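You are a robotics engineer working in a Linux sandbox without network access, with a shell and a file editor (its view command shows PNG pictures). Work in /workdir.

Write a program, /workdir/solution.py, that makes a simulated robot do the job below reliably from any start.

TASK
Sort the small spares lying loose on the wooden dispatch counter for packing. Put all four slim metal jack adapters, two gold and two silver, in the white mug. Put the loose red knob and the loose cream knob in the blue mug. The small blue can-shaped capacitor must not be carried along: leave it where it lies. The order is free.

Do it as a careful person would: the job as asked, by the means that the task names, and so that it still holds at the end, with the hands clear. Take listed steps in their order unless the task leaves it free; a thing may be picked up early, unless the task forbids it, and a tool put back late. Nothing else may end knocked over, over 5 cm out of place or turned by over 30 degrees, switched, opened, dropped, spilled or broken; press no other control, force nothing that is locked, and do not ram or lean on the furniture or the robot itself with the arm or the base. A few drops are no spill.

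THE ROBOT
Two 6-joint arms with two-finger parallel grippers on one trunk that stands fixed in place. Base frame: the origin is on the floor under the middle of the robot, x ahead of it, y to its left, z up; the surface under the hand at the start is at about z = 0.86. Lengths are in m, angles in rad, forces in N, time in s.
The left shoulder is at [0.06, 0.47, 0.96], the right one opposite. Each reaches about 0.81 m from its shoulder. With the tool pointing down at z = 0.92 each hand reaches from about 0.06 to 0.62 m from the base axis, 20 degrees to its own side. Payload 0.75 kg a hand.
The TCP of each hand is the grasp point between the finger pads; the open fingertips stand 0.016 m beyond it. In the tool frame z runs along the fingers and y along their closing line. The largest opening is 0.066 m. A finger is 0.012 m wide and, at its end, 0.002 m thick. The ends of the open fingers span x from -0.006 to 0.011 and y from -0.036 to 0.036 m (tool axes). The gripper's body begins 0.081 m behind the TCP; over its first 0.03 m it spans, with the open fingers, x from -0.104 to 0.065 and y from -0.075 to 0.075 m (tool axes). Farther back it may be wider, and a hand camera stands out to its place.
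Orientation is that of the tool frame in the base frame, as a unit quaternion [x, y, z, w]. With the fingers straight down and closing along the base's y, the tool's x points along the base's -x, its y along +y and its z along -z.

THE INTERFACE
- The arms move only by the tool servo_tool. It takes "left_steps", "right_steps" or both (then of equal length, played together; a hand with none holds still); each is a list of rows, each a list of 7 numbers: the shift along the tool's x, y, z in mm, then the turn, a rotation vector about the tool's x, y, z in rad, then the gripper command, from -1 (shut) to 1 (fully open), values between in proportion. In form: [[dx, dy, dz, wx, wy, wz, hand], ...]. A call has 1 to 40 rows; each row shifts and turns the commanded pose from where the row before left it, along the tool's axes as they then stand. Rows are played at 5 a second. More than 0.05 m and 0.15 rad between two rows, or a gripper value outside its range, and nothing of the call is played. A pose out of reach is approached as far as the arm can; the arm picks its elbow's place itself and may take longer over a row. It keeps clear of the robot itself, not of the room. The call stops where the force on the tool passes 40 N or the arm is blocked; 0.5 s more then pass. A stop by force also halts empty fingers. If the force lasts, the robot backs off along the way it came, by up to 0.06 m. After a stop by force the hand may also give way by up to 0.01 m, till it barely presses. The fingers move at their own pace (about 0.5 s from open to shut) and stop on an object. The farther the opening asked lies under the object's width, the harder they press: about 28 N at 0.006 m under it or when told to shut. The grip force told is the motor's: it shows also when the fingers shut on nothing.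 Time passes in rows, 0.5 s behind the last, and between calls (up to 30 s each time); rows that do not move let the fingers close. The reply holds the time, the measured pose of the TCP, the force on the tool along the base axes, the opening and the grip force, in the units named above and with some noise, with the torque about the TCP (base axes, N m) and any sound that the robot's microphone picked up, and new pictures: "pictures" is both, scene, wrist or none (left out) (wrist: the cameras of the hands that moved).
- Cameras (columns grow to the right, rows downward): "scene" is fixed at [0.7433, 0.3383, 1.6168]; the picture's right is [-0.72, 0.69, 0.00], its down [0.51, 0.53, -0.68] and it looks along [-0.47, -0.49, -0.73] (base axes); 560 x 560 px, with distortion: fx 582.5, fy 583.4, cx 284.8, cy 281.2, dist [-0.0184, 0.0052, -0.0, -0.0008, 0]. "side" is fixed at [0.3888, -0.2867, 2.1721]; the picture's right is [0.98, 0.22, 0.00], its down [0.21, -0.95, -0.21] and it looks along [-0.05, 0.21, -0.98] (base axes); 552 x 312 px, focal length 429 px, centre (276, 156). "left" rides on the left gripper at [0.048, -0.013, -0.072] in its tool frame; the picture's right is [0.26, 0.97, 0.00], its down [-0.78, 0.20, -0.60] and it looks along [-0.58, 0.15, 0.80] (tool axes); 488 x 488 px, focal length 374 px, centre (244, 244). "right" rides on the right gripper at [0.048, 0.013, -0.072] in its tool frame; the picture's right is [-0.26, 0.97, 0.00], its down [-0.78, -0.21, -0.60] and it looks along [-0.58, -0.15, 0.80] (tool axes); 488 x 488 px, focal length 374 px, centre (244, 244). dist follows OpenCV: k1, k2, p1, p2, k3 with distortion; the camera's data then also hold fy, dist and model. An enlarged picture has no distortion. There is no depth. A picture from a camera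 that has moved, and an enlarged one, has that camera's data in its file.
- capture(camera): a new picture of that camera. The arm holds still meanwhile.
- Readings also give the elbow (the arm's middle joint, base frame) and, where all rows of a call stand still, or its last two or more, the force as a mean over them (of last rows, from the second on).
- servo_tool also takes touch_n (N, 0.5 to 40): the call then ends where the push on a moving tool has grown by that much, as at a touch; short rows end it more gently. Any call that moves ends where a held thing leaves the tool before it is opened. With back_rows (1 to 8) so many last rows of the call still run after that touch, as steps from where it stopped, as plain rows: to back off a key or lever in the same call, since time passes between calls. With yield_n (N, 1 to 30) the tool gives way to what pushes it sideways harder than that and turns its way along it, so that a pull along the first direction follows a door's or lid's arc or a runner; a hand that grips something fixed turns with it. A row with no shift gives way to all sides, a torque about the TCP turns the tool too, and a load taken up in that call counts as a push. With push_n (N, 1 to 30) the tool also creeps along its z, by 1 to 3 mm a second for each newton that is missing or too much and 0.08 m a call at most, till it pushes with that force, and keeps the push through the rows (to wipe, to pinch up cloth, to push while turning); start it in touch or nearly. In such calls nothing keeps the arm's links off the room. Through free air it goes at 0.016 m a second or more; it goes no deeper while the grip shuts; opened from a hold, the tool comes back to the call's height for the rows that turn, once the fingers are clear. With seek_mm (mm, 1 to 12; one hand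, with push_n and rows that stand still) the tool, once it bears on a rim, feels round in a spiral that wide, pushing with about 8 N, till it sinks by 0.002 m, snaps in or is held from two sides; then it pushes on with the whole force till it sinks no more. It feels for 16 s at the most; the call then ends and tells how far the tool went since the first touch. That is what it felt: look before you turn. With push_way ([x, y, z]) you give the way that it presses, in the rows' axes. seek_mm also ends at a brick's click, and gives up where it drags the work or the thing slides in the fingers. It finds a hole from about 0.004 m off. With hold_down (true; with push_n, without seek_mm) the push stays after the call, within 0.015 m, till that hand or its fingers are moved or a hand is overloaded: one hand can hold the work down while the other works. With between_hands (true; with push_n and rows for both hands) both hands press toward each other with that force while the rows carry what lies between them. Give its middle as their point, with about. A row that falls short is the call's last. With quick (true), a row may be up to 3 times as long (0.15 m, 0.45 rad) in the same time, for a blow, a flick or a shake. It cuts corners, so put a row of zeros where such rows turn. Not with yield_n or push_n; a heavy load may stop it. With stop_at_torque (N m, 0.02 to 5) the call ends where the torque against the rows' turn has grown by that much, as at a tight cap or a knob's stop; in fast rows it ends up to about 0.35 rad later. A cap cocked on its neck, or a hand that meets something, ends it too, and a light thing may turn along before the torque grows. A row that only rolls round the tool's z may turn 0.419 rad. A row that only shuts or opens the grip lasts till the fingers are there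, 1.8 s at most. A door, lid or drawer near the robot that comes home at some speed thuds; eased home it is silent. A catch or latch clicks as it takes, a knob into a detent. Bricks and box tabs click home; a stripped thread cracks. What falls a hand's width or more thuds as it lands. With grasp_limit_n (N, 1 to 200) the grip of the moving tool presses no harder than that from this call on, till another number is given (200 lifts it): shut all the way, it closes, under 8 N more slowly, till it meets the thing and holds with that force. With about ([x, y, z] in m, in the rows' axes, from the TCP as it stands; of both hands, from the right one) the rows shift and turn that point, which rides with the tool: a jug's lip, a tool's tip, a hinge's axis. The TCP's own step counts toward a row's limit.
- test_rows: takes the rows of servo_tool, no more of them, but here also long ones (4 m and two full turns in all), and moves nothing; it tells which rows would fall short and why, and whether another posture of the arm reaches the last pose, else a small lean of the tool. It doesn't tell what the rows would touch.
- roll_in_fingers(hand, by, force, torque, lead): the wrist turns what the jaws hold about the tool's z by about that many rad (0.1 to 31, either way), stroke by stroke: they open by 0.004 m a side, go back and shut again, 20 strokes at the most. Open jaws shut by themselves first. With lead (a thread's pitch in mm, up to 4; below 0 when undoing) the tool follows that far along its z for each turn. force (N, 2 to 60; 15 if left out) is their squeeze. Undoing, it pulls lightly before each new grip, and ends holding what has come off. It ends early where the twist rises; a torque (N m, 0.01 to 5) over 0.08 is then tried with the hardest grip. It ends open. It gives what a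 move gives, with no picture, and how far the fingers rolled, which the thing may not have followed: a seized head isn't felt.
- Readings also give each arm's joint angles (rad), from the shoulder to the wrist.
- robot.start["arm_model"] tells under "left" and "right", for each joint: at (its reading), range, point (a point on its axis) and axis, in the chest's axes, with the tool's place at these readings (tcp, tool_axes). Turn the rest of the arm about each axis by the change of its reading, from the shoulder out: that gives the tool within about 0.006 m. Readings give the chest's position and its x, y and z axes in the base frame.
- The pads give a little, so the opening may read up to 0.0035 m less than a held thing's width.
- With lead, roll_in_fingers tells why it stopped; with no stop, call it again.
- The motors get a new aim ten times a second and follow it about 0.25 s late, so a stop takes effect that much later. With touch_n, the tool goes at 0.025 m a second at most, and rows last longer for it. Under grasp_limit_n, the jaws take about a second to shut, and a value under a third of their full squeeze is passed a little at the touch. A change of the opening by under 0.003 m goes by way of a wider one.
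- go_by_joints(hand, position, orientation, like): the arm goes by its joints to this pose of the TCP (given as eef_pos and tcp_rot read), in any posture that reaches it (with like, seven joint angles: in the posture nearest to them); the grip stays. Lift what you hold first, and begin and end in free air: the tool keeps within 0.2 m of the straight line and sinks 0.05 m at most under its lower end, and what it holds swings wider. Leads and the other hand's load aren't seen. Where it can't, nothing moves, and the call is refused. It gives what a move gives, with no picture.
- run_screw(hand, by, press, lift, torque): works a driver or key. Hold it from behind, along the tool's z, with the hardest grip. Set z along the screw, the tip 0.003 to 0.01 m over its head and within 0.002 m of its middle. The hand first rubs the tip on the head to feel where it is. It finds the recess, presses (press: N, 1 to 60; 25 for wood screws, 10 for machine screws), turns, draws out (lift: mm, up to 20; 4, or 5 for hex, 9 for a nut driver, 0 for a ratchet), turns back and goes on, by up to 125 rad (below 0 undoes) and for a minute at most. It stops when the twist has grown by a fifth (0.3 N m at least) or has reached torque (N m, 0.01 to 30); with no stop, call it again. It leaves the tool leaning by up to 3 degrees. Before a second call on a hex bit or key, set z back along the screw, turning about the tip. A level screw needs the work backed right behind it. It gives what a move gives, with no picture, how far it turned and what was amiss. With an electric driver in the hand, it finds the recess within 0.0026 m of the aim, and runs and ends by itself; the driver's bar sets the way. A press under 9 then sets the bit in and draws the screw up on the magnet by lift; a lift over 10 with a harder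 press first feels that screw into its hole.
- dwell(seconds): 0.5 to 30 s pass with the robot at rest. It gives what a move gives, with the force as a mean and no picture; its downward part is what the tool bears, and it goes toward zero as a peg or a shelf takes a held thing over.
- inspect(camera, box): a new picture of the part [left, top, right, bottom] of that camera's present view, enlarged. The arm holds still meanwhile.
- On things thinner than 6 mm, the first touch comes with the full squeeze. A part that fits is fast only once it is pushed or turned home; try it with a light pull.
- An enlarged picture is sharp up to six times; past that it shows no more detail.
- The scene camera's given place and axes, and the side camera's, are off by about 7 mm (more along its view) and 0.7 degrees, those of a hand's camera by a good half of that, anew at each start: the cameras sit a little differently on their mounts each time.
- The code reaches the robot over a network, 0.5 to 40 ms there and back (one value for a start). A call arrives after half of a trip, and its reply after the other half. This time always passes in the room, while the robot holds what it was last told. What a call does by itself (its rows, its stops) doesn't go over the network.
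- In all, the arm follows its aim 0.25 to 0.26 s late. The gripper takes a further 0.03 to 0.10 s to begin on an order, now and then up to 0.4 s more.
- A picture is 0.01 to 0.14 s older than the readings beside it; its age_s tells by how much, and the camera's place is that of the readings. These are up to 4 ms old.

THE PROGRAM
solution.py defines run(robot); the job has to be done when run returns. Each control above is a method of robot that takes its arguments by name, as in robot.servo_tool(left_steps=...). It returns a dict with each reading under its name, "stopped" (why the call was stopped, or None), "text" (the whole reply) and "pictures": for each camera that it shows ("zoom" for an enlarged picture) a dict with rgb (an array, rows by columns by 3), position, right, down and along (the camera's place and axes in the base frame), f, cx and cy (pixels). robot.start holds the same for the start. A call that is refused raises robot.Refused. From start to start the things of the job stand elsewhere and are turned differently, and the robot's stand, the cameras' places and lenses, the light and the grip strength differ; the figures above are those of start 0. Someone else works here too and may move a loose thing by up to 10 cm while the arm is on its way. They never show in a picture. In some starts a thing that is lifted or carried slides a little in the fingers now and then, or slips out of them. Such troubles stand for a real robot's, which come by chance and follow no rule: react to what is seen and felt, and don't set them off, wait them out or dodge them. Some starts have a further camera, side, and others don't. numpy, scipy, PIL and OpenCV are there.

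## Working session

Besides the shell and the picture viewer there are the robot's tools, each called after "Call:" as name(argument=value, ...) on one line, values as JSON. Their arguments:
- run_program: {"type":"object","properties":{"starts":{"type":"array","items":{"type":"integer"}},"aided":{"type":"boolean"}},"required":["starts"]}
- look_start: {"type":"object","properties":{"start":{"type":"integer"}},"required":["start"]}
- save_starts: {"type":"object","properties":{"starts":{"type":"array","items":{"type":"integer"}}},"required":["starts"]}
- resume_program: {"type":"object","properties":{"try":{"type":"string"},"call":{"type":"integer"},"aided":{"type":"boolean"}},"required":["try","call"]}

Start 0 reads:
time_s: 0.0
left_eef_pos: [0.2827, 0.0681, 1.14]
left_tcp_rot: [0.0, 1.0, 0.006, -0.004]
left_force: [-0.1, 1.0, -1.0]
left_moment: [-0.03, 0.02, 0.0]
left_finger_gap: 0.066
left_grasp_force: 0.0
left_joint angles: [1.065, 0.532, 0.0, 0.51, 0.0, 2.115, 1.063]
left_elbow: [0.1588, 0.2923, 1.1868]
right_eef_pos: [0.3024, -0.1843, 1.1419]
right_tcp_rot: [0.0, 1.0, -0.004, -0.003]
right_force: [0.1, -0.6, -1.1]
right_moment: [0.05, -0.02, 0.05]
right_finger_gap: 0.0661
right_grasp_force: 0.0
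right_joint angles: [0.867, 0.103, 0.0, 1.164, -0.002, 1.883, 0.867]
right_elbow: [0.1177, -0.4026, 1.2506]
chest position: [-0.0, 0.0, 0.9601]
chest axes: [[1.0, 0.0004, 0.0], [-0.0004, 1.0, 0.0], [0.0, 0.0, 1.0]]
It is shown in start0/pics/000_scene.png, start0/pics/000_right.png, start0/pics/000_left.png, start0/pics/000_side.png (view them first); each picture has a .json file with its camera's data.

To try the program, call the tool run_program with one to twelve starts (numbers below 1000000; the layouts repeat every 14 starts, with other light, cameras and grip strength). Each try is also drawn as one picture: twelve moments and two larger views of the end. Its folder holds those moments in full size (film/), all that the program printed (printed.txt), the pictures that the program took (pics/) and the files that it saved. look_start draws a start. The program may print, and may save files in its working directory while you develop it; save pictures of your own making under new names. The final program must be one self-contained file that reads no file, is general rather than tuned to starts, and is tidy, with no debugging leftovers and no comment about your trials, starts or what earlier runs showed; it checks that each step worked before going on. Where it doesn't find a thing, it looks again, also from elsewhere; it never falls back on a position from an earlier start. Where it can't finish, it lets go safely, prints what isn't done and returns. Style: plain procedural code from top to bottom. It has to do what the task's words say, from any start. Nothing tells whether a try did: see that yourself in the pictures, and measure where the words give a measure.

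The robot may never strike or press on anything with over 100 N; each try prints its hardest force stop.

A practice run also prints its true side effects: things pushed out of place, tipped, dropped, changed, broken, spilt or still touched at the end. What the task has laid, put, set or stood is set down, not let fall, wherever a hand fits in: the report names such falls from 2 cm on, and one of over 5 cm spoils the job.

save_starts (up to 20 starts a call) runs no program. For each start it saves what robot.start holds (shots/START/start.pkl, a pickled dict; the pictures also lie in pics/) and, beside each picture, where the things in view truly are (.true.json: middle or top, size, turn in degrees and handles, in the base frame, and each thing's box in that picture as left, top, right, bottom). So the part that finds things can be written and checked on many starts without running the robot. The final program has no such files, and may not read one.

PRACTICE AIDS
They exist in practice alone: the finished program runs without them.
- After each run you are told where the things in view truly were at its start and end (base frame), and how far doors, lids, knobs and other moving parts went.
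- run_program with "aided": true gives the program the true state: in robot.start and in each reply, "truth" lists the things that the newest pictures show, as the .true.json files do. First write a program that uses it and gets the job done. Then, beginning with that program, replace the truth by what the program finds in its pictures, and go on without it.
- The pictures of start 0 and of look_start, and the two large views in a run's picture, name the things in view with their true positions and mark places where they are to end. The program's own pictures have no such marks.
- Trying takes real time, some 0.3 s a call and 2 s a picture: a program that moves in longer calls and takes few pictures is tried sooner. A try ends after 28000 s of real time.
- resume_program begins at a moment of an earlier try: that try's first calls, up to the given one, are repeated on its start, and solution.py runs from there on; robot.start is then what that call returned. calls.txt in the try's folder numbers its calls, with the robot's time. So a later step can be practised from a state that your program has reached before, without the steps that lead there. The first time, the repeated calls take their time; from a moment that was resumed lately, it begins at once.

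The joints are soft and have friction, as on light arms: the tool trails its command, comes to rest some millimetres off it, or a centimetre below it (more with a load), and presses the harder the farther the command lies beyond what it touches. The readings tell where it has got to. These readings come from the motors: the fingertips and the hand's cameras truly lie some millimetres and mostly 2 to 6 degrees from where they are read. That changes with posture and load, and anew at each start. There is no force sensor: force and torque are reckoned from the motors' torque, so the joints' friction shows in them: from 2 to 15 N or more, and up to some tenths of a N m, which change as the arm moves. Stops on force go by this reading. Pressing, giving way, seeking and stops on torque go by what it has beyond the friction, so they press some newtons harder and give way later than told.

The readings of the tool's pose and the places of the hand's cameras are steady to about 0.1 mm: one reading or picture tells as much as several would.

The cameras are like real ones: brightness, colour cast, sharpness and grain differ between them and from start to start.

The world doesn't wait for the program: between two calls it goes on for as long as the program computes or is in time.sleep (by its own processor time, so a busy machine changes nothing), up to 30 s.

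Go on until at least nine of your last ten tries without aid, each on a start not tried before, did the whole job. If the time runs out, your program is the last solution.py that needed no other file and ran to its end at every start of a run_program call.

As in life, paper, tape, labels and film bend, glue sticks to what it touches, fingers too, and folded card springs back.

```bash
cd /workdir && ls -laR . | head -50 && cat start0/pics/*.json && nproc && free -g && python3 -c "import sys, cv2, numpy, scipy; print(sys.version, cv2.__version__, numpy.__version__, scipy.__version__)"; pip list 2>/dev/null
```

```text
.:
total 16
drwxr-xr-x  4 agent agent 4096 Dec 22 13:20 .
drwxr-xr-x 22 root  root  4096 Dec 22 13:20 ..
drwxr-xr-x  2 agent agent 4096 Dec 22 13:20 pics
drwxr-xr-x  3 agent agent 4096 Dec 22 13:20 start0

./pics:
total 8
drwxr-xr-x 2 agent agent 4096 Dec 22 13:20 .
drwxr-xr-x 4 agent agent 4096 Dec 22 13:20 ..

./start0:
total 12
drwxr-xr-x 3 agent agent 4096 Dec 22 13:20 .
drwxr-xr-x 4 agent agent 4096 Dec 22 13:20 ..
drwxr-xr-x 2 agent agent 4096 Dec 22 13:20 pics

./start0/pics:
total 1304
drwxr-xr-x 2 agent agent   4096 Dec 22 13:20 .
drwxr-xr-x 3 agent agent   4096 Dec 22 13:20 ..
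-rw-r--r-- 1 agent agent    195 Jan  1  1970 000_left.json
-rw-r--r-- 1 agent agent 295945 Jan  1  1970 000_left.png
-rw-r--r-- 1 agent agent    201 Jan  1  1970 000_right.json
-rw-r--r-- 1 agent agent 298456 Jan  1  1970 000_right.png
-rw-r--r-- 1 agent agent    275 Jan  1  1970 000_scene.json
-rw-r--r-- 1 agent agent 445567 Jan  1  1970 000_scene.png
-rw-r--r-- 1 agent agent    196 Jan  1  1970 000_side.json
-rw-r--r-- 1 agent agent 265261 Jan  1  1970 000_side.png
{"position": [0.2352, 0.0544, 1.2121], "right": [-0.2554, 0.9667, 0.0154], "down": [0.7795, 0.1965, 0.5948], "along": [0.572, 0.1639, -0.8038], "f": 373.6, "cx": 244.0, "cy": 244.0, "age_s": 0.1}{"position": [0.2551, -0.1716, 1.2143], "right": [0.2559, 0.9667, -0.0086], "down": [0.7785, -0.2008, 0.5947], "along": [0.5731, -0.1589, -0.8039], "f": 373.6, "cx": 244.0, "cy": 244.0, "age_s": 0.109}{"position": [0.7433, 0.3383, 1.6168], "right": [-0.7234, 0.6904, 0.0], "down": [0.5059, 0.5301, -0.6805], "along": [-0.4698, -0.4923, -0.7327], "f": 582.5, "cx": 284.8, "cy": 281.2, "fy": 583.4, "dist": [-0.0184, 0.0052, -0.0, -0.0008, 0], "model": "radial", "age_s": 0.106}{"position": [0.3888, -0.2867, 2.1721], "right": [0.9761, 0.2175, 0.0], "down": [0.2126, -0.954, -0.2116], "along": [-0.046, 0.2065, -0.9774], "f": 428.6, "cx": 276.0, "cy": 156.0, "age_s": 0.114}2
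               total        used        free      shared  buff/cache   available
Mem:               3           0           3           0           0           3
Swap:              0           0           0
3.13.15 (main, Aug  5 2026, 12:25:43) [GCC 15.3.0] 4.12.0 2.3.5 1.16.1
```

View /workdir/start0/pics/000_scene.png

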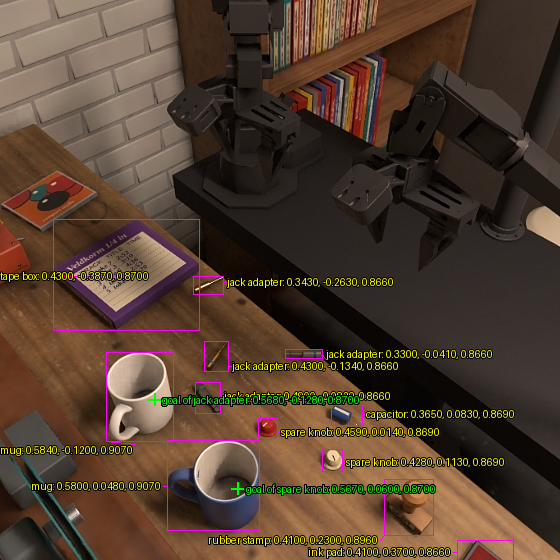

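View /workdir/start0/pics/000_right.png

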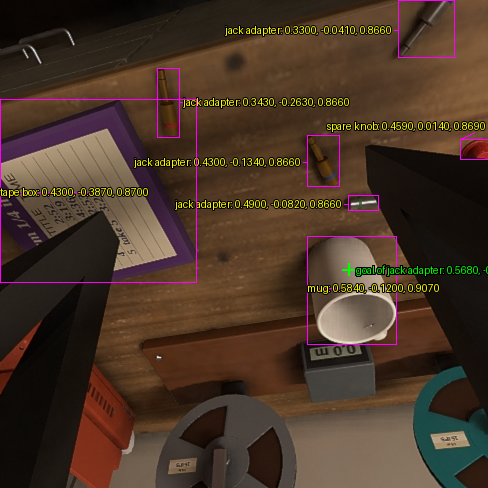

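View /workdir/start0/pics/000_left.png

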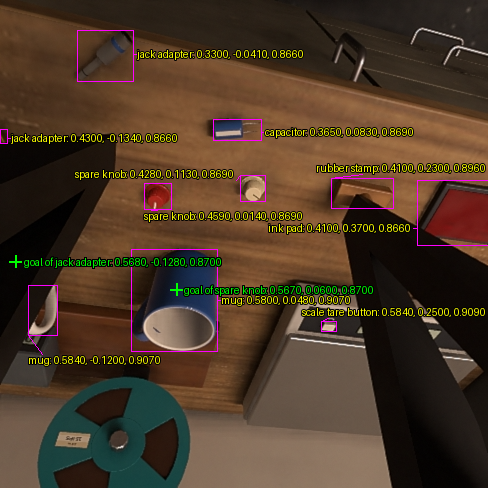

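View /workdir/start0/pics/000_side.png

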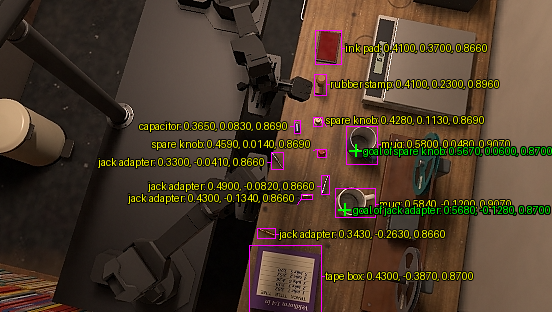

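Call:
save_starts(starts=[0,1,2,3,4,5,6,7,8,9,10,11,12,13,14,15,16,17,18,19])

```text
shots/0: start.pkl, pics/000_scene.true.json, pics/000_right.true.json, pics/000_left.true.json, pics/000_side.true.json
shots/1: start.pkl, pics/000_scene.true.json, pics/000_right.true.json, pics/000_left.true.json, pics/000_side.true.json
shots/2: start.pkl, pics/000_scene.true.json, pics/000_right.true.json, pics/000_left.true.json, pics/000_side.true.json
shots/3: start.pkl, pics/000_scene.true.json, pics/000_right.true.json, pics/000_left.true.json, pics/000_side.true.json
shots/4: start.pkl, pics/000_scene.true.json, pics/000_right.true.json, pics/000_left.true.json, pics/000_side.true.json
shots/5: start.pkl, pics/000_scene.true.json, pics/000_right.true.json, pics/000_left.true.json, pics/000_side.true.json
shots/6: start.pkl, pics/000_scene.true.json, pics/000_right.true.json, pics/000_left.true.json, pics/000_side.true.json
shots/7: start.pkl, pics/000_scene.true.json, pics/000_right.true.json, pics/000_left.true.json, pics/000_side.true.json
shots/8: start.pkl, pics/000_scene.true.json, pics/000_right.true.json, pics/000_left.true.json, pics/000_side.true.json
shots/9: start.pkl, pics/000_scene.true.json, pics/000_right.true.json, pics/000_left.true.json, pics/000_side.true.json
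shots/10: start.pkl, pics/000_scene.true.json, pics/000_right.true.json, pics/000_left.true.json, pics/000_side.true.json
shots/11: start.pkl, pics/000_scene.true.json, pics/000_right.true.json, pics/000_left.true.json, pics/000_side.true.json
shots/12: start.pkl, pics/000_scene.true.json, pics/000_right.true.json, pics/000_left.true.json, pics/000_side.true.json
shots/13: start.pkl, pics/000_scene.true.json, pics/000_right.true.json, pics/000_left.true.json, pics/000_side.true.json
shots/14: start.pkl, pics/000_scene.true.json, pics/000_right.true.json, pics/000_left.true.json, pics/000_side.true.json
shots/15: start.pkl, pics/000_scene.true.json, pics/000_right.true.json, pics/000_left.true.json, pics/000_side.true.json
shots/16: start.pkl, pics/000_scene.true.json, pics/000_right.true.json, pics/000_left.true.json, pics/000_side.true.json
shots/17: start.pkl, pics/000_scene.true.json, pics/000_right.true.json, pics/000_left.true.json, pics/000_side.true.json
shots/18: start.pkl, pics/000_scene.true.json, pics/000_right.true.json, pics/000_left.true.json, pics/000_side.true.json
shots/19: start.pkl, pics/000_scene.true.json, pics/000_right.true.json, pics/000_left.true.json, pics/000_side.true.json
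```

```bash
cd /workdir && ls shots/0 shots/0/pics && cat shots/0/pics/000_side.true.json && echo && cat shots/0/pics/000_scene.true.json && python3 -c "
import pickle, pprint
d=pickle.load(open('shots/0/start.pkl','rb'))
for k,v in d.items():
    if k=='pictures':
        for c,p in v.items():
            print(c,{kk:(vv.shape if kk=='rgb' else vv) for kk,vv in p.items()})
    else:
        print(k, end=': '); pprint.pprint(v, width=200)
"; python3 -c "
import pkgutil
print(sorted(m.name for m in pkgutil.iter_modules() if 'site-packages' in str(m.module_finder)))"; which gcc g++ cc clang; lscpu | head -40
```

```text
shots/0:
pics
start.pkl

shots/0/pics:
000_left.json
000_left.png
000_left.true.json
000_right.json
000_right.png
000_right.true.json
000_scene.json
000_scene.png
000_scene.true.json
000_side.json
000_side.png
000_side.true.json
{"time_s": 0.0, "things": [{"name": "jack adapter", "centre": [0.43, -0.134, 0.866], "size": [0.013, 0.058, 0.012], "yaw": -72.0, "tilt": 0, "foot_top_z": [0.86, 0.872], "box": [301, 194, 312, 199]}, {"name": "mug", "centre": [0.584, -0.12, 0.907], "size": [0.116, 0.078, 0.095], "yaw": 27.0, "tilt": 0, "foot_top_z": [0.86, 0.955], "handles": [[0.632, -0.096, 0.915]], "box": [335, 188, 375, 217]}, {"name": "jack adapter", "centre": [0.49, -0.082, 0.866], "size": [0.013, 0.058, 0.012], "yaw": 175.0, "tilt": 0, "foot_top_z": [0.86, 0.872], "box": [321, 175, 329, 194]}, {"name": "jack adapter", "centre": [0.343, -0.263, 0.866], "size": [0.013, 0.058, 0.012], "yaw": -100.0, "tilt": 0, "foot_top_z": [0.86, 0.872], "box": [257, 228, 275, 238]}, {"name": "jack adapter", "centre": [0.33, -0.041, 0.866], "size": [0.013, 0.058, 0.012], "yaw": 46.0, "tilt": 0, "foot_top_z": [0.86, 0.872], "box": [271, 152, 283, 169]}, {"name": "spare knob", "centre":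 [0.459, 0.014, 0.869], "size": [0.028, 0.027, 0.018], "yaw": -90.0, "tilt": 0, "foot_top_z": [0.86, 0.878], "box": [317, 149, 326, 157]}, {"name": "mug", "centre": [0.58, 0.048, 0.907], "size": [0.116, 0.078, 0.095], "yaw": -45.0, "tilt": 0, "foot_top_z": [0.86, 0.955], "handles": [[0.617, 0.01, 0.915]], "box": [346, 126, 377, 164]}, {"name": "spare knob", "centre": [0.428, 0.113, 0.869], "size": [0.028, 0.027, 0.018], "yaw": -27.0, "tilt": 0, "foot_top_z": [0.86, 0.878], "box": [313, 117, 322, 126]}, {"name": "capacitor", "centre": [0.365, 0.083, 0.869], "size": [0.018, 0.045, 0.017], "yaw": 17.0, "tilt": 0, "foot_top_z": [0.86, 0.877], "box": [294, 120, 300, 133]}, {"name": "rubber stamp", "centre": [0.41, 0.23, 0.896], "size": [0.06, 0.03, 0.072], "yaw": 90.0, "tilt": 0, "foot_top_z": [0.86, 0.932], "box": [314, 74, 326, 95]}, {"name": "tape box", "centre": [0.43, -0.387, 0.87], "size": [0.179, 0.186, 0.021], "yaw": 94.0, "tilt": 0, "foot_top_z": [0.86, 0.881], "box": [249, 245, 321, 312]}, {"name": "scale tare button", "centre": [0.584, 0.25, 0.909], "handles": [[0.584, 0.25, 0.912]], "moves": "slides", "axis": [0.0, 0.0, -1.0], "now": -0.0, "shut_open": [0.0, 0.004]}, {"name": "ink pad", "centre": [0.41, 0.37, 0.866], "size": [0.11, 0.072, 0.012], "yaw": 93.0, "tilt": 0, "foot_top_z": [0.86, 0.872], "box": [315, 30, 341, 64]}]}
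{"time_s": 0.0, "things": [{"name": "jack adapter", "centre": [0.43, -0.134, 0.866], "size": [0.013, 0.058, 0.012], "yaw": -72.0, "tilt": 0, "foot_top_z": [0.86, 0.872], "box": [204, 341, 228, 371]}, {"name": "mug", "centre": [0.584, -0.12, 0.907], "size": [0.116, 0.078, 0.095], "yaw": 27.0, "tilt": 0, "foot_top_z": [0.86, 0.955], "handles": [[0.632, -0.096, 0.915]], "box": [106, 352, 173, 441]}, {"name": "jack adapter", "centre": [0.49, -0.082, 0.866], "size": [0.013, 0.058, 0.012], "yaw": 175.0, "tilt": 0, "foot_top_z": [0.86, 0.872], "box": [195, 382, 220, 413]}, {"name": "jack adapter", "centre": [0.343, -0.263, 0.866], "size": [0.013, 0.058, 0.012], "yaw": -100.0, "tilt": 0, "foot_top_z": [0.86, 0.872], "box": [193, 276, 223, 294]}, {"name": "jack adapter", "centre": [0.33, -0.041, 0.866], "size": [0.013, 0.058, 0.012], "yaw": 46.0, "tilt": 0, "foot_top_z": [0.86, 0.872], "box": [285, 349, 322, 358]}, {"name": "spare knob", "centre": [0.459, 0.014, 0.869], "size": [0.028, 0.027, 0.018], "yaw": -90.0, "tilt": 0, "foot_top_z": [0.86, 0.878], "box": [258, 418, 277, 437]}, {"name": "mug", "centre": [0.58, 0.048, 0.907], "size": [0.116, 0.078, 0.095], "yaw": -45.0, "tilt": 0, "foot_top_z": [0.86, 0.955], "handles": [[0.617, 0.01, 0.915]], "box": [167, 440, 259, 530]}, {"name": "spare knob", "centre": [0.428, 0.113, 0.869], "size": [0.028, 0.027, 0.018], "yaw": -27.0, "tilt": 0, "foot_top_z": [0.86, 0.878], "box": [322, 449, 342, 471]}, {"name": "capacitor", "centre": [0.365, 0.083, 0.869], "size": [0.018, 0.045, 0.017], "yaw": 17.0, "tilt": 0, "foot_top_z": [0.86, 0.877], "box": [331, 405, 362, 425]}, {"name": "rubber stamp", "centre": [0.41, 0.23, 0.896], "size": [0.06, 0.03, 0.072], "yaw": 90.0, "tilt": 0, "foot_top_z": [0.86, 0.932], "box": [384, 479, 433, 535]}, {"name":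 "tape box", "centre": [0.43, -0.387, 0.87], "size": [0.179, 0.186, 0.021], "yaw": 94.0, "tilt": 0, "foot_top_z": [0.86, 0.881], "box": [53, 219, 199, 330]}, {"name": "scale tare button", "centre": [0.584, 0.25, 0.909], "handles": [[0.584, 0.25, 0.912]], "moves": "slides", "axis": [0.0, 0.0, -1.0], "now": -0.0, "shut_open": [0.0, 0.004]}, {"name": "ink pad", "centre": [0.41, 0.37, 0.866], "size": [0.11, 0.072, 0.012], "yaw": 93.0, "tilt": 0, "foot_top_z": [0.86, 0.872], "box": [457, 540, 513, 569]}]}stopped: None
text: ('time_s: 0.0\n'
 'left_eef_pos: [0.2827, 0.0681, 1.14]\n'
 'left_tcp_rot: [0.0, 1.0, 0.006, -0.004]\n'
 'left_force: [-0.1, 1.0, -1.0]\n'
 'left_moment: [-0.03, 0.02, 0.0]\n'
 'left_finger_gap: 0.066\n'
 'left_grasp_force: 0.0\n'
 'left_joint angles: [1.065, 0.532, 0.0, 0.51, 0.0, 2.115, 1.063]\n'
 'left_elbow: [0.1588, 0.2923, 1.1868]\n'
 'right_eef_pos: [0.3024, -0.1843, 1.1419]\n'
 'right_tcp_rot: [0.0, 1.0, -0.004, -0.003]\n'
 'right_force: [0.1, -0.6, -1.1]\n'
 'right_moment: [0.05, -0.02, 0.05]\n'
 'right_finger_gap: 0.0661\n'
 'right_grasp_force: 0.0\n'
 'right_joint angles: [0.867, 0.103, 0.0, 1.164, -0.002, 1.883, 0.867]\n'
 'right_elbow: [0.1177, -0.4026, 1.2506]\n'
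 'chest position: [-0.0, 0.0, 0.9601]\n'
 'chest axes: [[1.0, 0.0004, 0.0], [-0.0004, 1.0, 0.0], [0.0, 0.0, 1.0]]')
time_s: 0.0
left_eef_pos: [0.2827, 0.0681, 1.14]
left_tcp_rot: [0.0, 1.0, 0.006, -0.004]
left_force: [-0.1, 1.0, -1.0]
left_moment: [-0.03, 0.02, 0.0]
left_finger_gap: 0.066
left_grasp_force: 0.0
left_joint angles: [1.065, 0.532, 0.0, 0.51, 0.0, 2.115, 1.063]
left_elbow: [0.1588, 0.2923, 1.1868]
right_eef_pos: [0.3024, -0.1843, 1.1419]
right_tcp_rot: [0.0, 1.0, -0.004, -0.003]
right_force: [0.1, -0.6, -1.1]
right_moment: [0.05, -0.02, 0.05]
right_finger_gap: 0.0661
right_grasp_force: 0.0
right_joint angles: [0.867, 0.103, 0.0, 1.164, -0.002, 1.883, 0.867]
right_elbow: [0.1177, -0.4026, 1.2506]
chest position: [-0.0, 0.0, 0.9601]
chest axes: [[1.0, 0.0004, 0.0], [-0.0004, 1.0, 0.0], [0.0, 0.0, 1.0]]
scene {'position': array([0.7433, 0.3383, 1.6168]), 'right': array([-0.7234,  0.6904,  0.    ]), 'down': array([ 0.5059,  0.5301, -0.6805]), 'along': array([-0.4698, -0.4923, -0.7327]), 'f': 582.5, 'cx': 284.8, 'cy': 281.2, 'fy': 583.4, 'dist': array([-0.0184,  0.0052, -0.    , -0.0008,  0.    ]), 'model': 'radial', 'age_s': 0.106, 'rgb': (560, 560, 3)}
right {'position': array([ 0.2551, -0.1716,  1.2143]), 'right': array([ 0.2559,  0.9667, -0.0086]), 'down': array([ 0.7785, -0.2008,  0.5947]), 'along': array([ 0.5731, -0.1589, -0.8039]), 'f': 373.6, 'cx': 244.0, 'cy': 244.0, 'age_s': 0.109, 'rgb': (488, 488, 3)}
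left {'position': array([0.2352, 0.0544, 1.2121]), 'right': array([-0.2554,  0.9667,  0.0154]), 'down': array([0.7795, 0.1965, 0.5948]), 'along': array([ 0.572 ,  0.1639, -0.8038]), 'f': 373.6, 'cx': 244.0, 'cy': 244.0, 'age_s': 0.1, 'rgb': (488, 488, 3)}
side {'position': array([ 0.3888, -0.2867,  2.1721]), 'right': array([0.9761, 0.2175, 0.    ]), 'down': array([ 0.2126, -0.954 , -0.2116]), 'along': array([-0.046 ,  0.2065, -0.9774]), 'f': 428.6, 'cx': 276.0, 'cy': 156.0, 'age_s': 0.114, 'rgb': (312, 552, 3)}
arm_model: {'left': {'at': [1.06465, 0.53198, 0.0, 0.50946, 0.0, 2.11499, 1.06308],
          'axis': [[0.0, 0.0, -1.0], [0.8747, 0.4847, 0.0], [0.0, 0.0, 0.0], [0.8747, 0.4847, 0.0], [-0.4184, 0.755, -0.5049], [0.8746, 0.4848, 0.0001], [0.0071, -0.013, 0.9999]],
          'point': [[0.06, 0.47, -0.0481], [0.06, 0.47, 0.0], [0.06, 0.47, 0.0], [0.1586, 0.292, 0.2283], [0.2423, 0.141, 0.3293], [0.2842, 0.0655, 0.3798], [0.2834, 0.0669, 0.2751]],
          'range': [[-3.05433, 3.05433], [-1.81514, 1.22173], [0.0, 0.0], [0.03491, 3.10669], [-3.05433, 3.05433], [-1.8326, 2.19911], [-3.05433, 3.05433]],
          'slides': [False, False, False, False, False, False, False],
          'tcp': [0.2828, 0.0681, 0.1801],
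          'tool_axes': [[-1.0, 0.0008, 0.0064], [0.0009, 0.9999, 0.013], [-0.0063, 0.013, -0.9999]]},
 'right': {'at': [0.8676, 0.1035, 0.0, 1.16483, -0.00157, 1.88373, 0.86656],
           'axis': [[0.0, 0.0, 1.0], [-0.7628, 0.6467, 0.0], [0.0, 0.0, 0.0], [-0.7628, 0.6467, 0.0], [0.6173, 0.7282, 0.2979], [-0.7625, 0.647, -0.0015], [-0.0056, -0.009, -0.9999]],
           'point': [[0.06, -0.47, -0.048], [0.06, -0.47, 0.0], [0.06, -0.47, 0.0], [0.1183, -0.4012, 0.2922], [0.2418, -0.2555, 0.3518], [0.3035, -0.1827, 0.3816], [0.303, -0.1837, 0.2769]],
           'range': [[-3.05433, 3.05433], [-1.81514, 1.22173], [0.0, 0.0], [0.03491, 3.10669], [-3.05433, 3.05433], [-1.8326, 2.19911], [-3.05433, 3.05433]],
           'slides': [False, False, False, False, False, False, False],
           'tcp': [0.3025, -0.1845, 0.1819],
           'tool_axes': [[-1.0, 0.0003, 0.0048], [0.0003, 1.0, -0.009], [-0.0048, -0.009, -0.9999]]}}
['OpenGL', 'PIL', 'absl', 'etils', 'fsspec', 'glfw', 'importlib_resources', 'mujoco', 'numpy', 'scipy', 'typing_extensions', 'zipp']which: no gcc in (/usr/local/sbin:/usr/local/bin:/usr/sbin:/usr/bin:/sbin:/bin)
which: no g++ in (/usr/local/sbin:/usr/local/bin:/usr/sbin:/usr/bin:/sbin:/bin)
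which: no cc in (/usr/local/sbin:/usr/local/bin:/usr/sbin:/usr/bin:/sbin:/bin)
which: no clang in (/usr/local/sbin:/usr/local/bin:/usr/sbin:/usr/bin:/sbin:/bin)
bash: lscpu: command not found
```

```bash
cd /workdir && mkdir -p tools view && cat > tools/summ.py <<'E'
import pickle, json, glob, sys, numpy as np
for s in range(20):
    d=pickle.load(open(f'shots/{s}/start.pkl','rb'))
    T={}
    for f in glob.glob(f'shots/{s}/pics/*.true.json'):
        for t in json.load(open(f))['things']:
            T[(t['name'],tuple(t['centre']))]=t
    print('== start',s, 'L',d['left_eef_pos'],'R',d['right_eef_pos'], 'chest', d['chest position'], d['chest axes'][0])
    for c,p in d['pictures'].items():
        print('   ',c,p['rgb'].shape,p['position'],p['along'],p['f'],p.get('dist'))
    for k in sorted(T):
        t=T[k]; print('      ',t['name'],t['centre'],t.get('size'),t.get('yaw'),t.get('tilt'),t.get('foot_top_z'))
E
python3 tools/summ.py | cut -c1-150 | head -230
```

```text
== start 0 L [0.2827, 0.0681, 1.14] R [0.3024, -0.1843, 1.1419] chest [-0.0, 0.0, 0.9601] [1.0, 0.0004, 0.0]
    scene (560, 560, 3) [0.7433 0.3383 1.6168] [-0.4698 -0.4923 -0.7327] 582.5 [-0.0184  0.0052 -0.     -0.0008  0.    ]
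    right (488, 488, 3) [ 0.2551 -0.1716  1.2143] [ 0.5731 -0.1589 -0.8039] 373.6 None
    left (488, 488, 3) [0.2352 0.0544 1.2121] [ 0.572   0.1639 -0.8038] 373.6 None
    side (312, 552, 3) [ 0.3888 -0.2867  2.1721] [-0.046   0.2065 -0.9774] 428.6 None
       capacitor [0.365, 0.083, 0.869] [0.018, 0.045, 0.017] 17.0 0 [0.86, 0.877]
       ink pad [0.41, 0.37, 0.866] [0.11, 0.072, 0.012] 93.0 0 [0.86, 0.872]
       jack adapter [0.33, -0.041, 0.866] [0.013, 0.058, 0.012] 46.0 0 [0.86, 0.872]
       jack adapter [0.343, -0.263, 0.866] [0.013, 0.058, 0.012] -100.0 0 [0.86, 0.872]
       jack adapter [0.43, -0.134, 0.866] [0.013, 0.058, 0.012] -72.0 0 [0.86, 0.872]
       jack adapter [0.49, -0.082, 0.866] [0.013, 0.058, 0.012] 175.0 0 [0.86, 0.872]
       mug [0.58, 0.048, 0.907] [0.116, 0.078, 0.095] -45.0 0 [0.86, 0.955]
       mug [0.584, -0.12, 0.907] [0.116, 0.078, 0.095] 27.0 0 [0.86, 0.955]
       rubber stamp [0.41, 0.23, 0.896] [0.06, 0.03, 0.072] 90.0 0 [0.86, 0.932]
       scale tare button [0.584, 0.25, 0.909] None None None None
       spare knob [0.428, 0.113, 0.869] [0.028, 0.027, 0.018] -27.0 0 [0.86, 0.878]
       spare knob [0.459, 0.014, 0.869] [0.028, 0.027, 0.018] -90.0 0 [0.86, 0.878]
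       tape box [0.43, -0.387, 0.87] [0.179, 0.186, 0.021] 94.0 0 [0.86, 0.881]
== start 1 L [0.3008, 0.4697, 1.1733] R [0.2724, -0.2268, 1.1754] chest [0.0001, -0.0, 0.9598] [1.0, 0.0, 0.0]
    scene (560, 560, 3) [0.7592 0.6006 1.7173] [-0.4531 -0.5818 -0.6755] 505.9 [-0.0184  0.0052 -0.     -0.0008  0.    ]
    right (488, 488, 3) [ 0.2242 -0.2145  1.2476] [ 0.5742 -0.1576 -0.8034] 373.6 None
    left (488, 488, 3) [0.2531 0.4565 1.2455] [ 0.5702  0.1549 -0.8067] 373.6 None
    side (312, 552, 3) [0.1275 0.1204 1.9445] [ 0.2893 -0.2301 -0.9292] 359.4 None
       capacitor [0.436, -0.086, 0.869] [0.018, 0.045, 0.017] 137.0 0 [0.86, 0.877]
       dispatch card [0.41, 0.65, 0.86] [0.127, 0.076, 0.0] 90.0 0 [0.86, 0.86]
       ink pad [0.41, 0.37, 0.866] [0.11, 0.072, 0.012] 93.0 0 [0.86, 0.872]
       jack adapter [0.343, -0.184, 0.866] [0.013, 0.058, 0.012] 140.0 0 [0.86, 0.872]
       jack adapter [0.41, -0.247, 0.866] [0.013, 0.058, 0.012] 121.0 0 [0.86, 0.872]
       jack adapter [0.467, -0.321, 0.866] [0.013, 0.058, 0.012] -76.0 0 [0.86, 0.872]
       jack adapter [0.479, -0.24, 0.866] [0.013, 0.058, 0.012] -1.0 0 [0.86, 0.872]
       mug [0.556, -0.08, 0.907] [0.116, 0.078, 0.095] -45.0 0 [0.86, 0.955]
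       mug [0.579, -0.242, 0.907] [0.116, 0.078, 0.095] 31.0 0 [0.86, 0.955]
       rubber stamp [0.41, 0.23, 0.896] [0.06, 0.03, 0.072] 90.0 0 [0.86, 0.932]
       scale tare button [0.584, 0.25, 0.909] None None None None
       spare knob [0.377, 0.003, 0.869] [0.028, 0.027, 0.018] 51.0 0 [0.86, 0.878]
       spare knob [0.559, 0.045, 0.869] [0.028, 0.027, 0.018] -57.0 0 [0.86, 0.878]
       tape box [0.43, -0.464, 0.87] [0.179, 0.186, 0.021] 94.0 0 [0.86, 0.881]
== start 2 L [0.397, 0.4701, 1.139] R [0.2767, -0.2214, 1.1424] chest [-0.0001, -0.0001, 0.9601] [1.0, 0.0, 0.0]
    scene (560, 560, 3) [ 0.8121 -0.5604  1.5833] [-0.4839  0.5432 -0.6861] 579.8 [-0.0184  0.0052 -0.     -0.0008  0.    ]
    right (488, 488, 3) [ 0.2281 -0.2086  1.2153] [ 0.5705 -0.1569 -0.8062] 373.6 None
    left (488, 488, 3) [0.3494 0.4572 1.2111] [ 0.5693  0.151  -0.8081] 373.6 None
    side (312, 552, 3) [0.5619 0.2259 1.9608] [-0.153  -0.3177 -0.9357] 428.6 None
       capacitor [0.324, 0.093, 0.869] [0.018, 0.045, 0.017] 149.0 0 [0.86, 0.877]
       dispatch card [0.41, 0.65, 0.86] [0.127, 0.076, 0.0] 90.0 0 [0.86, 0.86]
       ink pad [0.41, 0.37, 0.866] [0.11, 0.072, 0.012] 93.0 0 [0.86, 0.872]
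       jack adapter [0.396, -0.045, 0.866] [0.013, 0.058, 0.012] -45.0 0 [0.86, 0.872]
       jack adapter [0.404, -0.235, 0.866] [0.013, 0.058, 0.012] 86.0 0 [0.86, 0.872]
       jack adapter [0.429, -0.316, 0.866] [0.013, 0.058, 0.012] 98.0 0 [0.86, 0.872]
       jack adapter [0.454, -0.169, 0.866] [0.013, 0.058, 0.012] -122.0 0 [0.86, 0.872]
       mug [0.549, -0.267, 0.907] [0.116, 0.078, 0.095] 159.0 0 [0.86, 0.955]
       mug [0.549, 0.058, 0.907] [0.116, 0.078, 0.095] -85.0 0 [0.86, 0.955]
       parcel scale [0.71, 0.35, 0.887] [0.3, 0.32, 0.055] -90.0 0 [0.86, 0.915]
       printer print button [0.715, 0.635, 0.974] None None None None
       rubber stamp [0.41, 0.23, 0.896] [0.06, 0.03, 0.072] 90.0 0 [0.86, 0.932]
       scale tare button [0.584, 0.25, 0.909] None None None None
       spare knob [0.473, 0.04, 0.869] [0.028, 0.027, 0.018] 172.0 0 [0.86, 0.878]
       spare knob [0.522, -0.14, 0.869] [0.028, 0.027, 0.018] 137.0 0 [0.86, 0.878]
       tape box [0.43, -0.44, 0.87] [0.179, 0.186, 0.021] 94.0 0 [0.86, 0.881]
== start 3 L [0.3005, 0.4699, 1.1638] R [0.2684, -0.2319, 1.1658] chest [-0.0, 0.0001, 0.9601] [1.0, 0.0, 0.0]
    scene (560, 560, 3) [0.6749 0.5924 1.7743] [-0.3446 -0.5763 -0.741 ] 550.9 [-0.0184  0.0052 -0.     -0.0008  0.    ]
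    right (488, 488, 3) [ 0.2206 -0.2186  1.2386] [ 0.5731 -0.1559 -0.8045] 373.6 None
    left (488, 488, 3) [0.2525 0.457  1.2361] [ 0.5722  0.1524 -0.8058] 373.6 None
    side (312, 552, 3) [0.2573 0.0515 1.9873] [ 0.1122 -0.2343 -0.9657] 428.6 None
       capacitor [0.368, 0.014, 0.869] [0.018, 0.045, 0.017] 97.0 0 [0.86, 0.877]
       dispatch card [0.41, 0.65, 0.86] [0.127, 0.076, 0.0] 90.0 0 [0.86, 0.86]
       ink pad [0.41, 0.37, 0.866] [0.11, 0.072, 0.012] 93.0 0 [0.86, 0.872]
       jack adapter [0.349, -0.144, 0.866] [0.013, 0.058, 0.012] 41.0 0 [0.86, 0.872]
       jack adapter [0.35, -0.295, 0.866] [0.013, 0.058, 0.012] 107.0 0 [0.86, 0.872]
       jack adapter [0.353, -0.226, 0.866] [0.013, 0.058, 0.012] 90.0 0 [0.86, 0.872]
       jack adapter [0.397, -0.061, 0.866] [0.013, 0.058, 0.012] 135.0 0 [0.86, 0.872]
       mug [0.57, -0.25, 0.907] [0.116, 0.078, 0.095] 96.0 0 [0.86, 0.955]
       mug [0.576, -0.068, 0.907] [0.116, 0.078, 0.095] 2.0 0 [0.86, 0.955]
       rubber stamp [0.41, 0.23, 0.896] [0.06, 0.03, 0.072] 90.0 0 [0.86, 0.932]
       scale tare button [0.584, 0.25, 0.909] None None None None
       spare knob [0.436, -0.201, 0.869] [0.028, 0.027, 0.018] -14.0 0 [0.86, 0.878]
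       spare knob [0.464, -0.028, 0.869] [0.028, 0.027, 0.018] 54.0 0 [0.86, 0.878]
       tape box [0.43, -0.426, 0.87] [0.179, 0.186, 0.021] 94.0 0 [0.86, 0.881]
== start 4 L [0.3005, 0.4702, 1.1584] R [0.2893, -0.2053, 1.1421] chest [0.0, -0.0, 0.9599] [1.0, 0.0, 0.0]
    scene (560, 560, 3) [0.7717 0.6437 1.6847] [-0.4707 -0.6193 -0.6285] 535.6 [-0.0184  0.0052 -0.     -0.0008  0.    ]
    right (488, 488, 3) [ 0.2418 -0.1919  1.2148] [ 0.5723 -0.16   -0.8043] 373.6 None
    left (488, 488, 3) [0.2527 0.4578 1.2307] [ 0.5719  0.1506 -0.8063] 373.6 None
    side (312, 552, 3) [0.1153 0.2233 1.9413] [ 0.3019 -0.3305 -0.8942] 394.0 None
       capacitor [0.34, 0.078, 0.869] [0.018, 0.045, 0.017] 159.0 0 [0.86, 0.877]
       dispatch card [0.41, 0.65, 0.86] [0.127, 0.076, 0.0] 90.0 0 [0.86, 0.86]
       ink pad [0.41, 0.37, 0.866] [0.11, 0.072, 0.012] 93.0 0 [0.86, 0.872]
       jack adapter [0.331, -0.245, 0.866] [0.013, 0.058, 0.012] -171.0 0 [0.86, 0.872]
       jack adapter [0.395, -0.163, 0.866] [0.013, 0.058, 0.012] -17.0 0 [0.86, 0.872]
       jack adapter [0.453, -0.157, 0.866] [0.013, 0.058, 0.012] 29.0 0 [0.86, 0.872]
       jack adapter [0.468, -0.214, 0.866] [0.013, 0.058, 0.012] 69.0 0 [0.86, 0.872]
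       mug [0.571, -0.243, 0.907] [0.116, 0.078, 0.095] 0.0 0 [0.86, 0.955]
       mug [0.573, 0.047, 0.907] [0.116, 0.078, 0.095] -35.0 0 [0.86, 0.955]
       rubber stamp [0.41, 0.23, 0.896] [0.06, 0.03, 0.072] 90.0 0 [0.86, 0.932]
       scale tare button [0.584, 0.25, 0.909] None None None None
       spare knob [0.347, -0.088, 0.869] [0.028, 0.027, 0.018] 49.0 0 [0.86, 0.878]
       spare knob [0.467, 0.091, 0.869] [0.028, 0.027, 0.018] -129.0 0 [0.86, 0.878]
       tape box [0.43, -0.453, 0.87] [0.179, 0.186, 0.021] 94.0 0 [0.86, 0.881]
== start 5 L [0.3973, 0.4705, 1.1372] R [0.2856, -0.2107, 1.1422] chest [0.0001, -0.0, 0.96] [1.0, 0.0, 0.0]
    scene (560, 560, 3) [0.3064 0.7182 1.738 ] [ 0.0538 -0.7758 -0.6287] 734.5 [-0.0184  0.0052 -0.     -0.0008  0.    ]
    right (488, 488, 3) [ 0.2382 -0.1969  1.2148] [ 0.5724 -0.1608 -0.804 ] 373.6 None
    left (488, 488, 3) [0.3498 0.4582 1.2096] [ 0.5689  0.1503 -0.8086] 373.6 None
    side (312, 552, 3) [ 0.5966 -0.1731  1.9516] [-0.2225  0.0735 -0.9721] 398.1 None
       capacitor [0.4, 0.01, 0.869] [0.018, 0.045, 0.017] 30.0 0 [0.86, 0.877]
       dispatch card [0.41, 0.65, 0.86] [0.127, 0.076, 0.0] 90.0 0 [0.86, 0.86]
       ink pad [0.41, 0.37, 0.866] [0.11, 0.072, 0.012] 93.0 0 [0.86, 0.872]
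       jack adapter [0.336, -0.286, 0.866] [0.013, 0.058, 0.012] 144.0 0 [0.86, 0.872]
       jack adapter [0.373, -0.196, 0.866] [0.013, 0.058, 0.012] 119.0 0 [0.86, 0.872]
       jack adapter [0.394, -0.07, 0.866] [0.013, 0.058, 0.012] 33.0 0 [0.86, 0.872]
       jack adapter [0.42, -0.301, 0.866] [0.013, 0.058, 0.012] 61.0 0 [0.86, 0.872]
       mug [0.565, 0.031, 0.907] [0.116, 0.078, 0.095] 147.0 0 [0.86, 0.955]
       mug [0.57, -0.293, 0.907] [0.116, 0.078, 0.095] -90.0 0 [0.86, 0.955]
       parcel scale [0.71, 0.35, 0.887] [0.3, 0.32, 0.055] -90.0 0 [0.86, 0.915]
       printer print button [0.715, 0.635, 0.974] None None None None
       rubber stamp [0.41, 0.23, 0.896] [0.06, 0.03, 0.072] 90.0 0 [0.86, 0.932]
       scale tare button [0.584, 0.25, 0.909] None None None None
       spare knob [0.424, 0.099, 0.869] [0.028, 0.027, 0.018] -147.0 0 [0.86, 0.878]
       spare knob [0.444, -0.157, 0.869] [0.028, 0.027, 0.018] -60.0 0 [0.86, 0.878]
       tape box [0.43, -0.472, 0.87] [0.179, 0.186, 0.021] 94.0 0 [0.86, 0.881]
== start 6 L [0.3971, 0.4699, 1.1382] R [0.2939, -0.199, 1.1417] chest [0.0001, -0.0, 0.9599] [1.0, 0.0, 0.0]
    scene (560, 560, 3) [ 0.7391 -0.6517  1.5017] [-0.4498  0.6496 -0.6129] 689.0 [-0.0184  0.0052 -0.     -0.0008  0.    ]
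    right (488, 488, 3) [ 0.2459 -0.1854  1.2144] [ 0.5718 -0.1578 -0.8051] 373.6 None
    left (488, 488, 3) [0.3493 0.457  1.2105] [ 0.5691  0.1543 -0.8077] 373.6 None
    side (312, 552, 3) [0.4204 0.2081 1.9664] [-0.0505 -0.288  -0.9563] 428.6 None
       capacitor [0.42, 0.033, 0.869] [0.018, 0.045, 0.017] 113.0 0 [0.86, 0.877]
       dispatch card [0.41, 0.65, 0.86] [0.127, 0.076, 0.0] 90.0 0 [0.86, 0.86]
       ink pad [0.41, 0.37, 0.866] [0.11, 0.072, 0.012] 93.0 0 [0.86, 0.872]
       jack adapter [0.334, -0.234, 0.866] [0.013, 0.058, 0.012] -178.0 0 [0.86, 0.872]
       jack adapter [0.361, -0.33, 0.866] [0.013, 0.058, 0.012] -18.0 0 [0.86, 0.872]
       jack adapter [0.384, -0.103, 0.866] [0.013, 0.058, 0.012] 166.0 0 [0.86, 0.872]
       jack adapter [0.471, -0.192, 0.866] [0.013, 0.058, 0.012] -25.0 0 [0.86, 0.872]
       mug [0.554, -0.213, 0.907] [0.116, 0.078, 0.095] 105.0 0 [0.86, 0.955]
       mug [0.576, -0.052, 0.907] [0.116, 0.078, 0.095] -38.0 0 [0.86, 0.955]
       parcel scale [0.71, 0.35, 0.887] [0.3, 0.32, 0.055] -90.0 0 [0.86, 0.915]
       printer print button [0.715, 0.635, 0.974] None None None None
       rubber stamp [0.41, 0.23, 0.896] [0.06, 0.03, 0.072] 90.0 0 [0.86, 0.932]
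       scale tare button [0.584, 0.25, 0.909] None None None None
       spare knob [0.428, 0.124, 0.869] [0.028, 0.027, 0.018] -115.0 0 [0.86, 0.878]
       spare knob [0.475, -0.04, 0.869] [0.028, 0.027, 0.018] -40.0 0 [0.86, 0.878]
       tape box [0.43, -0.479, 0.87] [0.179, 0.186, 0.021] 94.0 0 [0.86, 0.881]
== start 7 L [0.2818, 0.0714, 1.1406] R [0.3115, -0.168, 1.142] chest [0.0001, 0.0, 0.9601] [1.0, 0.0, 0.0]
    scene (560, 560, 3) [0.7518 0.2971 1.6936] [-0.438  -0.4292 -0.7899] 523.8 [-0.0184  0.0052 -0.     -0.0008  0.    ]
    right (488, 488, 3) [ 0.2642 -0.1543  1.2146] [ 0.5719 -0.1589 -0.8048] 373.6 None
    left (488, 488, 3) [0.2338 0.0582 1.2127] [ 0.5717  0.1604 -0.8046] 373.6 None
    side (312, 552, 3) [ 0.503  -0.2911  1.8239] [-0.0913  0.302  -0.9489] 373.6 None
       capacitor [0.442, -0.006, 0.869] [0.018, 0.045, 0.017] -37.0 0 [0.86, 0.877]
       ink pad [0.46, 0.32, 0.866] [0.11, 0.072, 0.012] 93.0 0 [0.86, 0.872]
       jack adapter [0.379, -0.031, 0.866] [0.013, 0.058, 0.012] 160.0 0 [0.86, 0.872]
       jack adapter [0.388, -0.158, 0.866] [0.013, 0.058, 0.012] 144.0 0 [0.86, 0.872]
       jack adapter [0.455, -0.155, 0.866] [0.013, 0.058, 0.012] -112.0 0 [0.86, 0.872]
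       jack adapter [0.54, -0.124, 0.866] [0.013, 0.058, 0.012] -61.0 0 [0.86, 0.872]
       mug [0.547, -0.007, 0.907] [0.116, 0.078, 0.095] -8.0 0 [0.86, 0.955]
       mug [0.62, -0.19, 0.907] [0.116, 0.078, 0.095] -90.0 0 [0.86, 0.955]
       rubber stamp [0.46, 0.18, 0.896] [0.06, 0.03, 0.072] 90.0 0 [0.86, 0.932]
       scale tare button [0.634, 0.2, 0.909] None None None None
       spare knob [0.38, 0.121, 0.869] [0.028, 0.027, 0.018] 175.0 0 [0.86, 0.878]
       spare knob [0.437, 0.117, 0.869] [0.028, 0.027, 0.018] 122.0 0 [0.86, 0.878]
       tape box [0.48, -0.369, 0.87] [0.179, 0.186, 0.021] 94.0 0 [0.86, 0.881]
== start 8 L [0.2825, 0.0682, 1.141] R [0.3014, -0.1861, 1.1423] chest [-0.0001, 0.0001, 0.9601] [1.0, 0.0004, 0.0]
    scene (560, 560, 3) [ 0.7815 -0.5752  1.5031] [-0.4351  0.6626 -0.6096] 734.5 [-0.0184  0.0052 -0.     -0.0008  0.    ]
    right (488, 488, 3) [ 0.2528 -0.1721  1.2148] [ 0.5738 -0.1594 -0.8033] 373.6 None
    left (488, 488, 3) [0.2343 0.0545 1.2127] [ 0.5722  0.1603 -0.8042] 373.6 None
    side (312, 552, 3) [ 0.3474 -0.2305  1.8542] [ 0.08    0.2742 -0.9583] 428.6 None
       capacitor [0.326, 0.14, 0.869] [0.018, 0.045, 0.017] 178.0 0 [0.86, 0.877]
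       ink pad [0.41, 0.37, 0.866] [0.11, 0.072, 0.012] 93.0 0 [0.86, 0.872]
       jack adapter [0.34, -0.114, 0.866] [0.013, 0.058, 0.012] -8.0 0 [0.86, 0.872]
       jack adapter [0.397, -0.013, 0.866] [0.013, 0.058, 0.012] -114.0 0 [0.86, 0.872]
       jack adapter [0.507, -0.125, 0.866] [0.013, 0.058, 0.012] 177.0 0 [0.86, 0.872]
       jack adapter [0.579, -0.041, 0.866] [0.013, 0.058, 0.012] 29.0 0 [0.86, 0.872]
       mug [0.613, -0.168, 0.907] [0.116, 0.078, 0.095] -90.0 0 [0.86, 0.955]
       mug [0.613, 0.068, 0.907] [0.116, 0.078, 0.095] 90.0 0 [0.86, 0.955]
       rubber stamp [0.41, 0.23, 0.896] [0.06, 0.03, 0.072] 90.0 0 [0.86, 0.932]
       scale tare button [0.584, 0.25, 0.909] None None None None
       spare knob [0.471, 0.113, 0.869] [0.028, 0.027, 0.018] -141.0 0 [0.86, 0.878]
       spare knob [0.486, -0.055, 0.869] [0.028, 0.027, 0.018] 163.0 0 [0.86, 0.878]
       tape box [0.473, -0.346, 0.87] [0.179, 0.186, 0.021] 94.0 0 [0.86, 0.881]
== start 9 L [0.3003, 0.47, 1.1674] R [0.2749, -0.2234, 1.1702] chest [0.0, -0.0001, 0.96] [1.0, 0.0004, 0.0]
    scene (560, 560, 3) [0.6346 0.7887 1.5672] [-0.3211 -0.8018 -0.504 ] 636.5 [-0.0184  0.0052 -0.     -0.0008  0.    ]
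    right (488, 488, 3) [ 0.2278 -0.2105  1.2427] [ 0.5715 -0.1595 -0.8049] 373.6 None
    left (488, 488, 3) [0.2523 0.4569 1.2396] [ 0.5724  0.1554 -0.8052] 373.6 None
    side (312, 552, 3) [0.5687 0.0294 1.949 ] [-0.1782  0.063  -0.982 ] 351.1 None
       capacitor [0.375, 0.035, 0.869] [0.018, 0.045, 0.017] -44.0 0 [0.86, 0.877]
       dispatch card [0.41, 0.65, 0.86] [0.127, 0.076, 0.0] 90.0 0 [0.86, 0.86]
       ink pad [0.41, 0.37, 0.866] [0.11, 0.072, 0.012] 93.0 0 [0.86, 0.872]
       jack adapter [0.338, -0.185, 0.866] [0.013, 0.058, 0.012] 92.0 0 [0.86, 0.872]
       jack adapter [0.383, -0.122, 0.866] [0.013, 0.058, 0.012] -152.0 0 [0.86, 0.872]
       jack adapter [0.397, -0.034, 0.866] [0.013, 0.058, 0.012] -2.0 0 [0.86, 0.872]
       jack adapter [0.47, -0.286, 0.866] [0.013, 0.058, 0.012] -101.0 0 [0.86, 0.872]
       mug [0.561, 0.055, 0.907] [0.116, 0.078, 0.095] 97.0 0 [0.86, 0.955]
       mug [0.572, -0.176, 0.907] [0.116, 0.078, 0.095] 121.0 0 [0.86, 0.955]
       rubber stamp [0.41, 0.23, 0.896] [0.06, 0.03, 0.072] 90.0 0 [0.86, 0.932]
       scale tare button [0.584, 0.25, 0.909] None None None None
       spare knob [0.325, -0.037, 0.869] [0.028, 0.027, 0.018] -165.0 0 [0.86, 0.878]
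       spare knob [0.463, -0.18, 0.869] [0.028, 0.027, 0.018] -67.0 0 [0.86, 0.878]
       tape box [0.43, -0.414, 0.87] [0.179, 0.186, 0.021] 94.0 0 [0.86, 0.881]
== start 10 L [0.2615, 0.1256, 1.1414] R [0.2777, -0.0855, 1.1411] chest [-0.0001, -0.0, 0.9599] [1.0, 0.0, 0.0]
    scene (560, 560, 3) [ 0.7871 -0.4884  1.4919] [-0.4997  0.5848 -0.639 ] 696.4 [-0.0184  0.0052 -0.     -0.0008  0.    ]
    right (488, 488, 3) [ 0.2301 -0.0724  1.2133] [ 0.5736 -0.1623 -0.8029] 373.6 None
    left (488, 488, 3) [0.214  0.1123 1.2135] [ 0.5719  0.1572 -0.8052] 373.6 None
    side (312, 552, 3) [0.4973 0.2094 1.8331] [-0.0994 -0.2416 -0.9653] 428.6 None
       capacitor [0.322, 0.162, 0.869] [0.018, 0.045, 0.017] 178.0 0 [0.86, 0.877]
       ink pad [0.41, 0.32, 0.866] [0.11, 0.072, 0.012] 93.0 0 [0.86, 0.872]
       jack adapter [0.366, -0.084, 0.866] [0.013, 0.058, 0.012] -87.0 0 [0.86, 0.872]
       jack adapter [0.394, -0.039, 0.866] [0.013, 0.058, 0.012] -89.0 0 [0.86, 0.872]
       jack adapter [0.409, 0.028, 0.866] [0.013, 0.058, 0.012] -139.0 0 [0.86, 0.872]
       jack adapter [0.447, -0.078, 0.866] [0.013, 0.058, 0.012] -73.0 0 [0.86, 0.872]
       mug [0.57, 0.079, 0.907] [0.116, 0.078, 0.095] 90.0 0 [0.86, 0.955]
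       mug [0.59, -0.09, 0.907] [0.116, 0.078, 0.095] -8.0 0 [0.86, 0.955]
       rubber stamp [0.41, 0.18, 0.896] [0.06, 0.03, 0.072] 90.0 0 [0.86, 0.932]
       scale tare button [0.584, 0.2, 0.909] None None None None
       spare knob [0.48, 0.049, 0.869] [0.028, 0.027, 0.018] 2.0 0 [0.86, 0.878]
       spare knob [0.503, 0.202, 0.869] [0.028, 0.027, 0.018] 123.0 0 [0.86, 0.878]
       tape box [0.43, -0.336, 0.87] [0.179, 0.186, 0.021] 94.0 0 [0.86, 0.881]
== start 11 L [0.3975, 0.47, 1.1367] R [0.275, -0.2229, 1.1429] chest [0.0, 0.0, 0.9601] [1.0, 0.0, 0.0]
    scene (560, 560, 3) [0.2086 0.7597 1.6908] [ 0.112  -0.7482 -0.6539] 608.9 [-0.0184  0.0052 -0.     -0.0008  0.    ]
    right (488, 488, 3) [ 0.2266 -0.2105  1.2156] [ 0.5701 -0.1565 -0.8066] 373.6 None
    left (488, 488, 3) [0.3498 0.4568 1.2093] [ 0.568   0.1516 -0.809 ] 373.6 None
    side (312, 552, 3) [ 2.9490e-01 -1.4000e-03  1.9865e+00] [ 0.0345 -0.1262 -0.9914] 428.6 None
       capacitor [0.332, 0.071, 0.869] [0.018, 0.045, 0.017] -24.0 0 [0.86, 0.877]
       dispatch card [0.41, 0.65, 0.86] [0.127, 0.076, 0.0] 90.0 0 [0.86, 0.86]
       ink pad [0.41, 0.37, 0.866] [0.11, 0.072, 0.012] 93.0 0 [0.86, 0.872]
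       jack adapter [0.341, -0.11, 0.866] [0.013, 0.058, 0.012] -55.0 0 [0.86, 0.872]
       jack adapter [0.343, -0.207, 0.866] [0.013, 0.058, 0.012] 90.0 0 [0.86, 0.872]
       jack adapter [0.419, -0.242, 0.866] [0.013, 0.058, 0.012] 81.0 0 [0.86, 0.872]
       jack adapter [0.431, -0.143, 0.866] [0.013, 0.058, 0.012] -160.0 0 [0.86, 0.872]
       mug [0.556, -0.087, 0.907] [0.116, 0.078, 0.095] 7.0 0 [0.86, 0.955]
       mug [0.566, -0.233, 0.907] [0.116, 0.078, 0.095] 7.0 0 [0.86, 0.955]
       parcel scale [0.71, 0.35, 0.887] [0.3, 0.32, 0.055] -90.0 0 [0.86, 0.915]
       printer print button [0.715, 0.635, 0.974] None None None None
       rubber stamp [0.41, 0.23, 0.896] [0.06, 0.03, 0.072] 90.0 0 [0.86, 0.932]
       scale tare button [0.584, 0.25, 0.909] None None None None
       spare knob [0.344, -0.002, 0.869] [0.028, 0.027, 0.018] 149.0 0 [0.86, 0.878]Exception ignored on flushing sys.stdout:
BrokenPipeError: [Errno 32] Broken pipe
```

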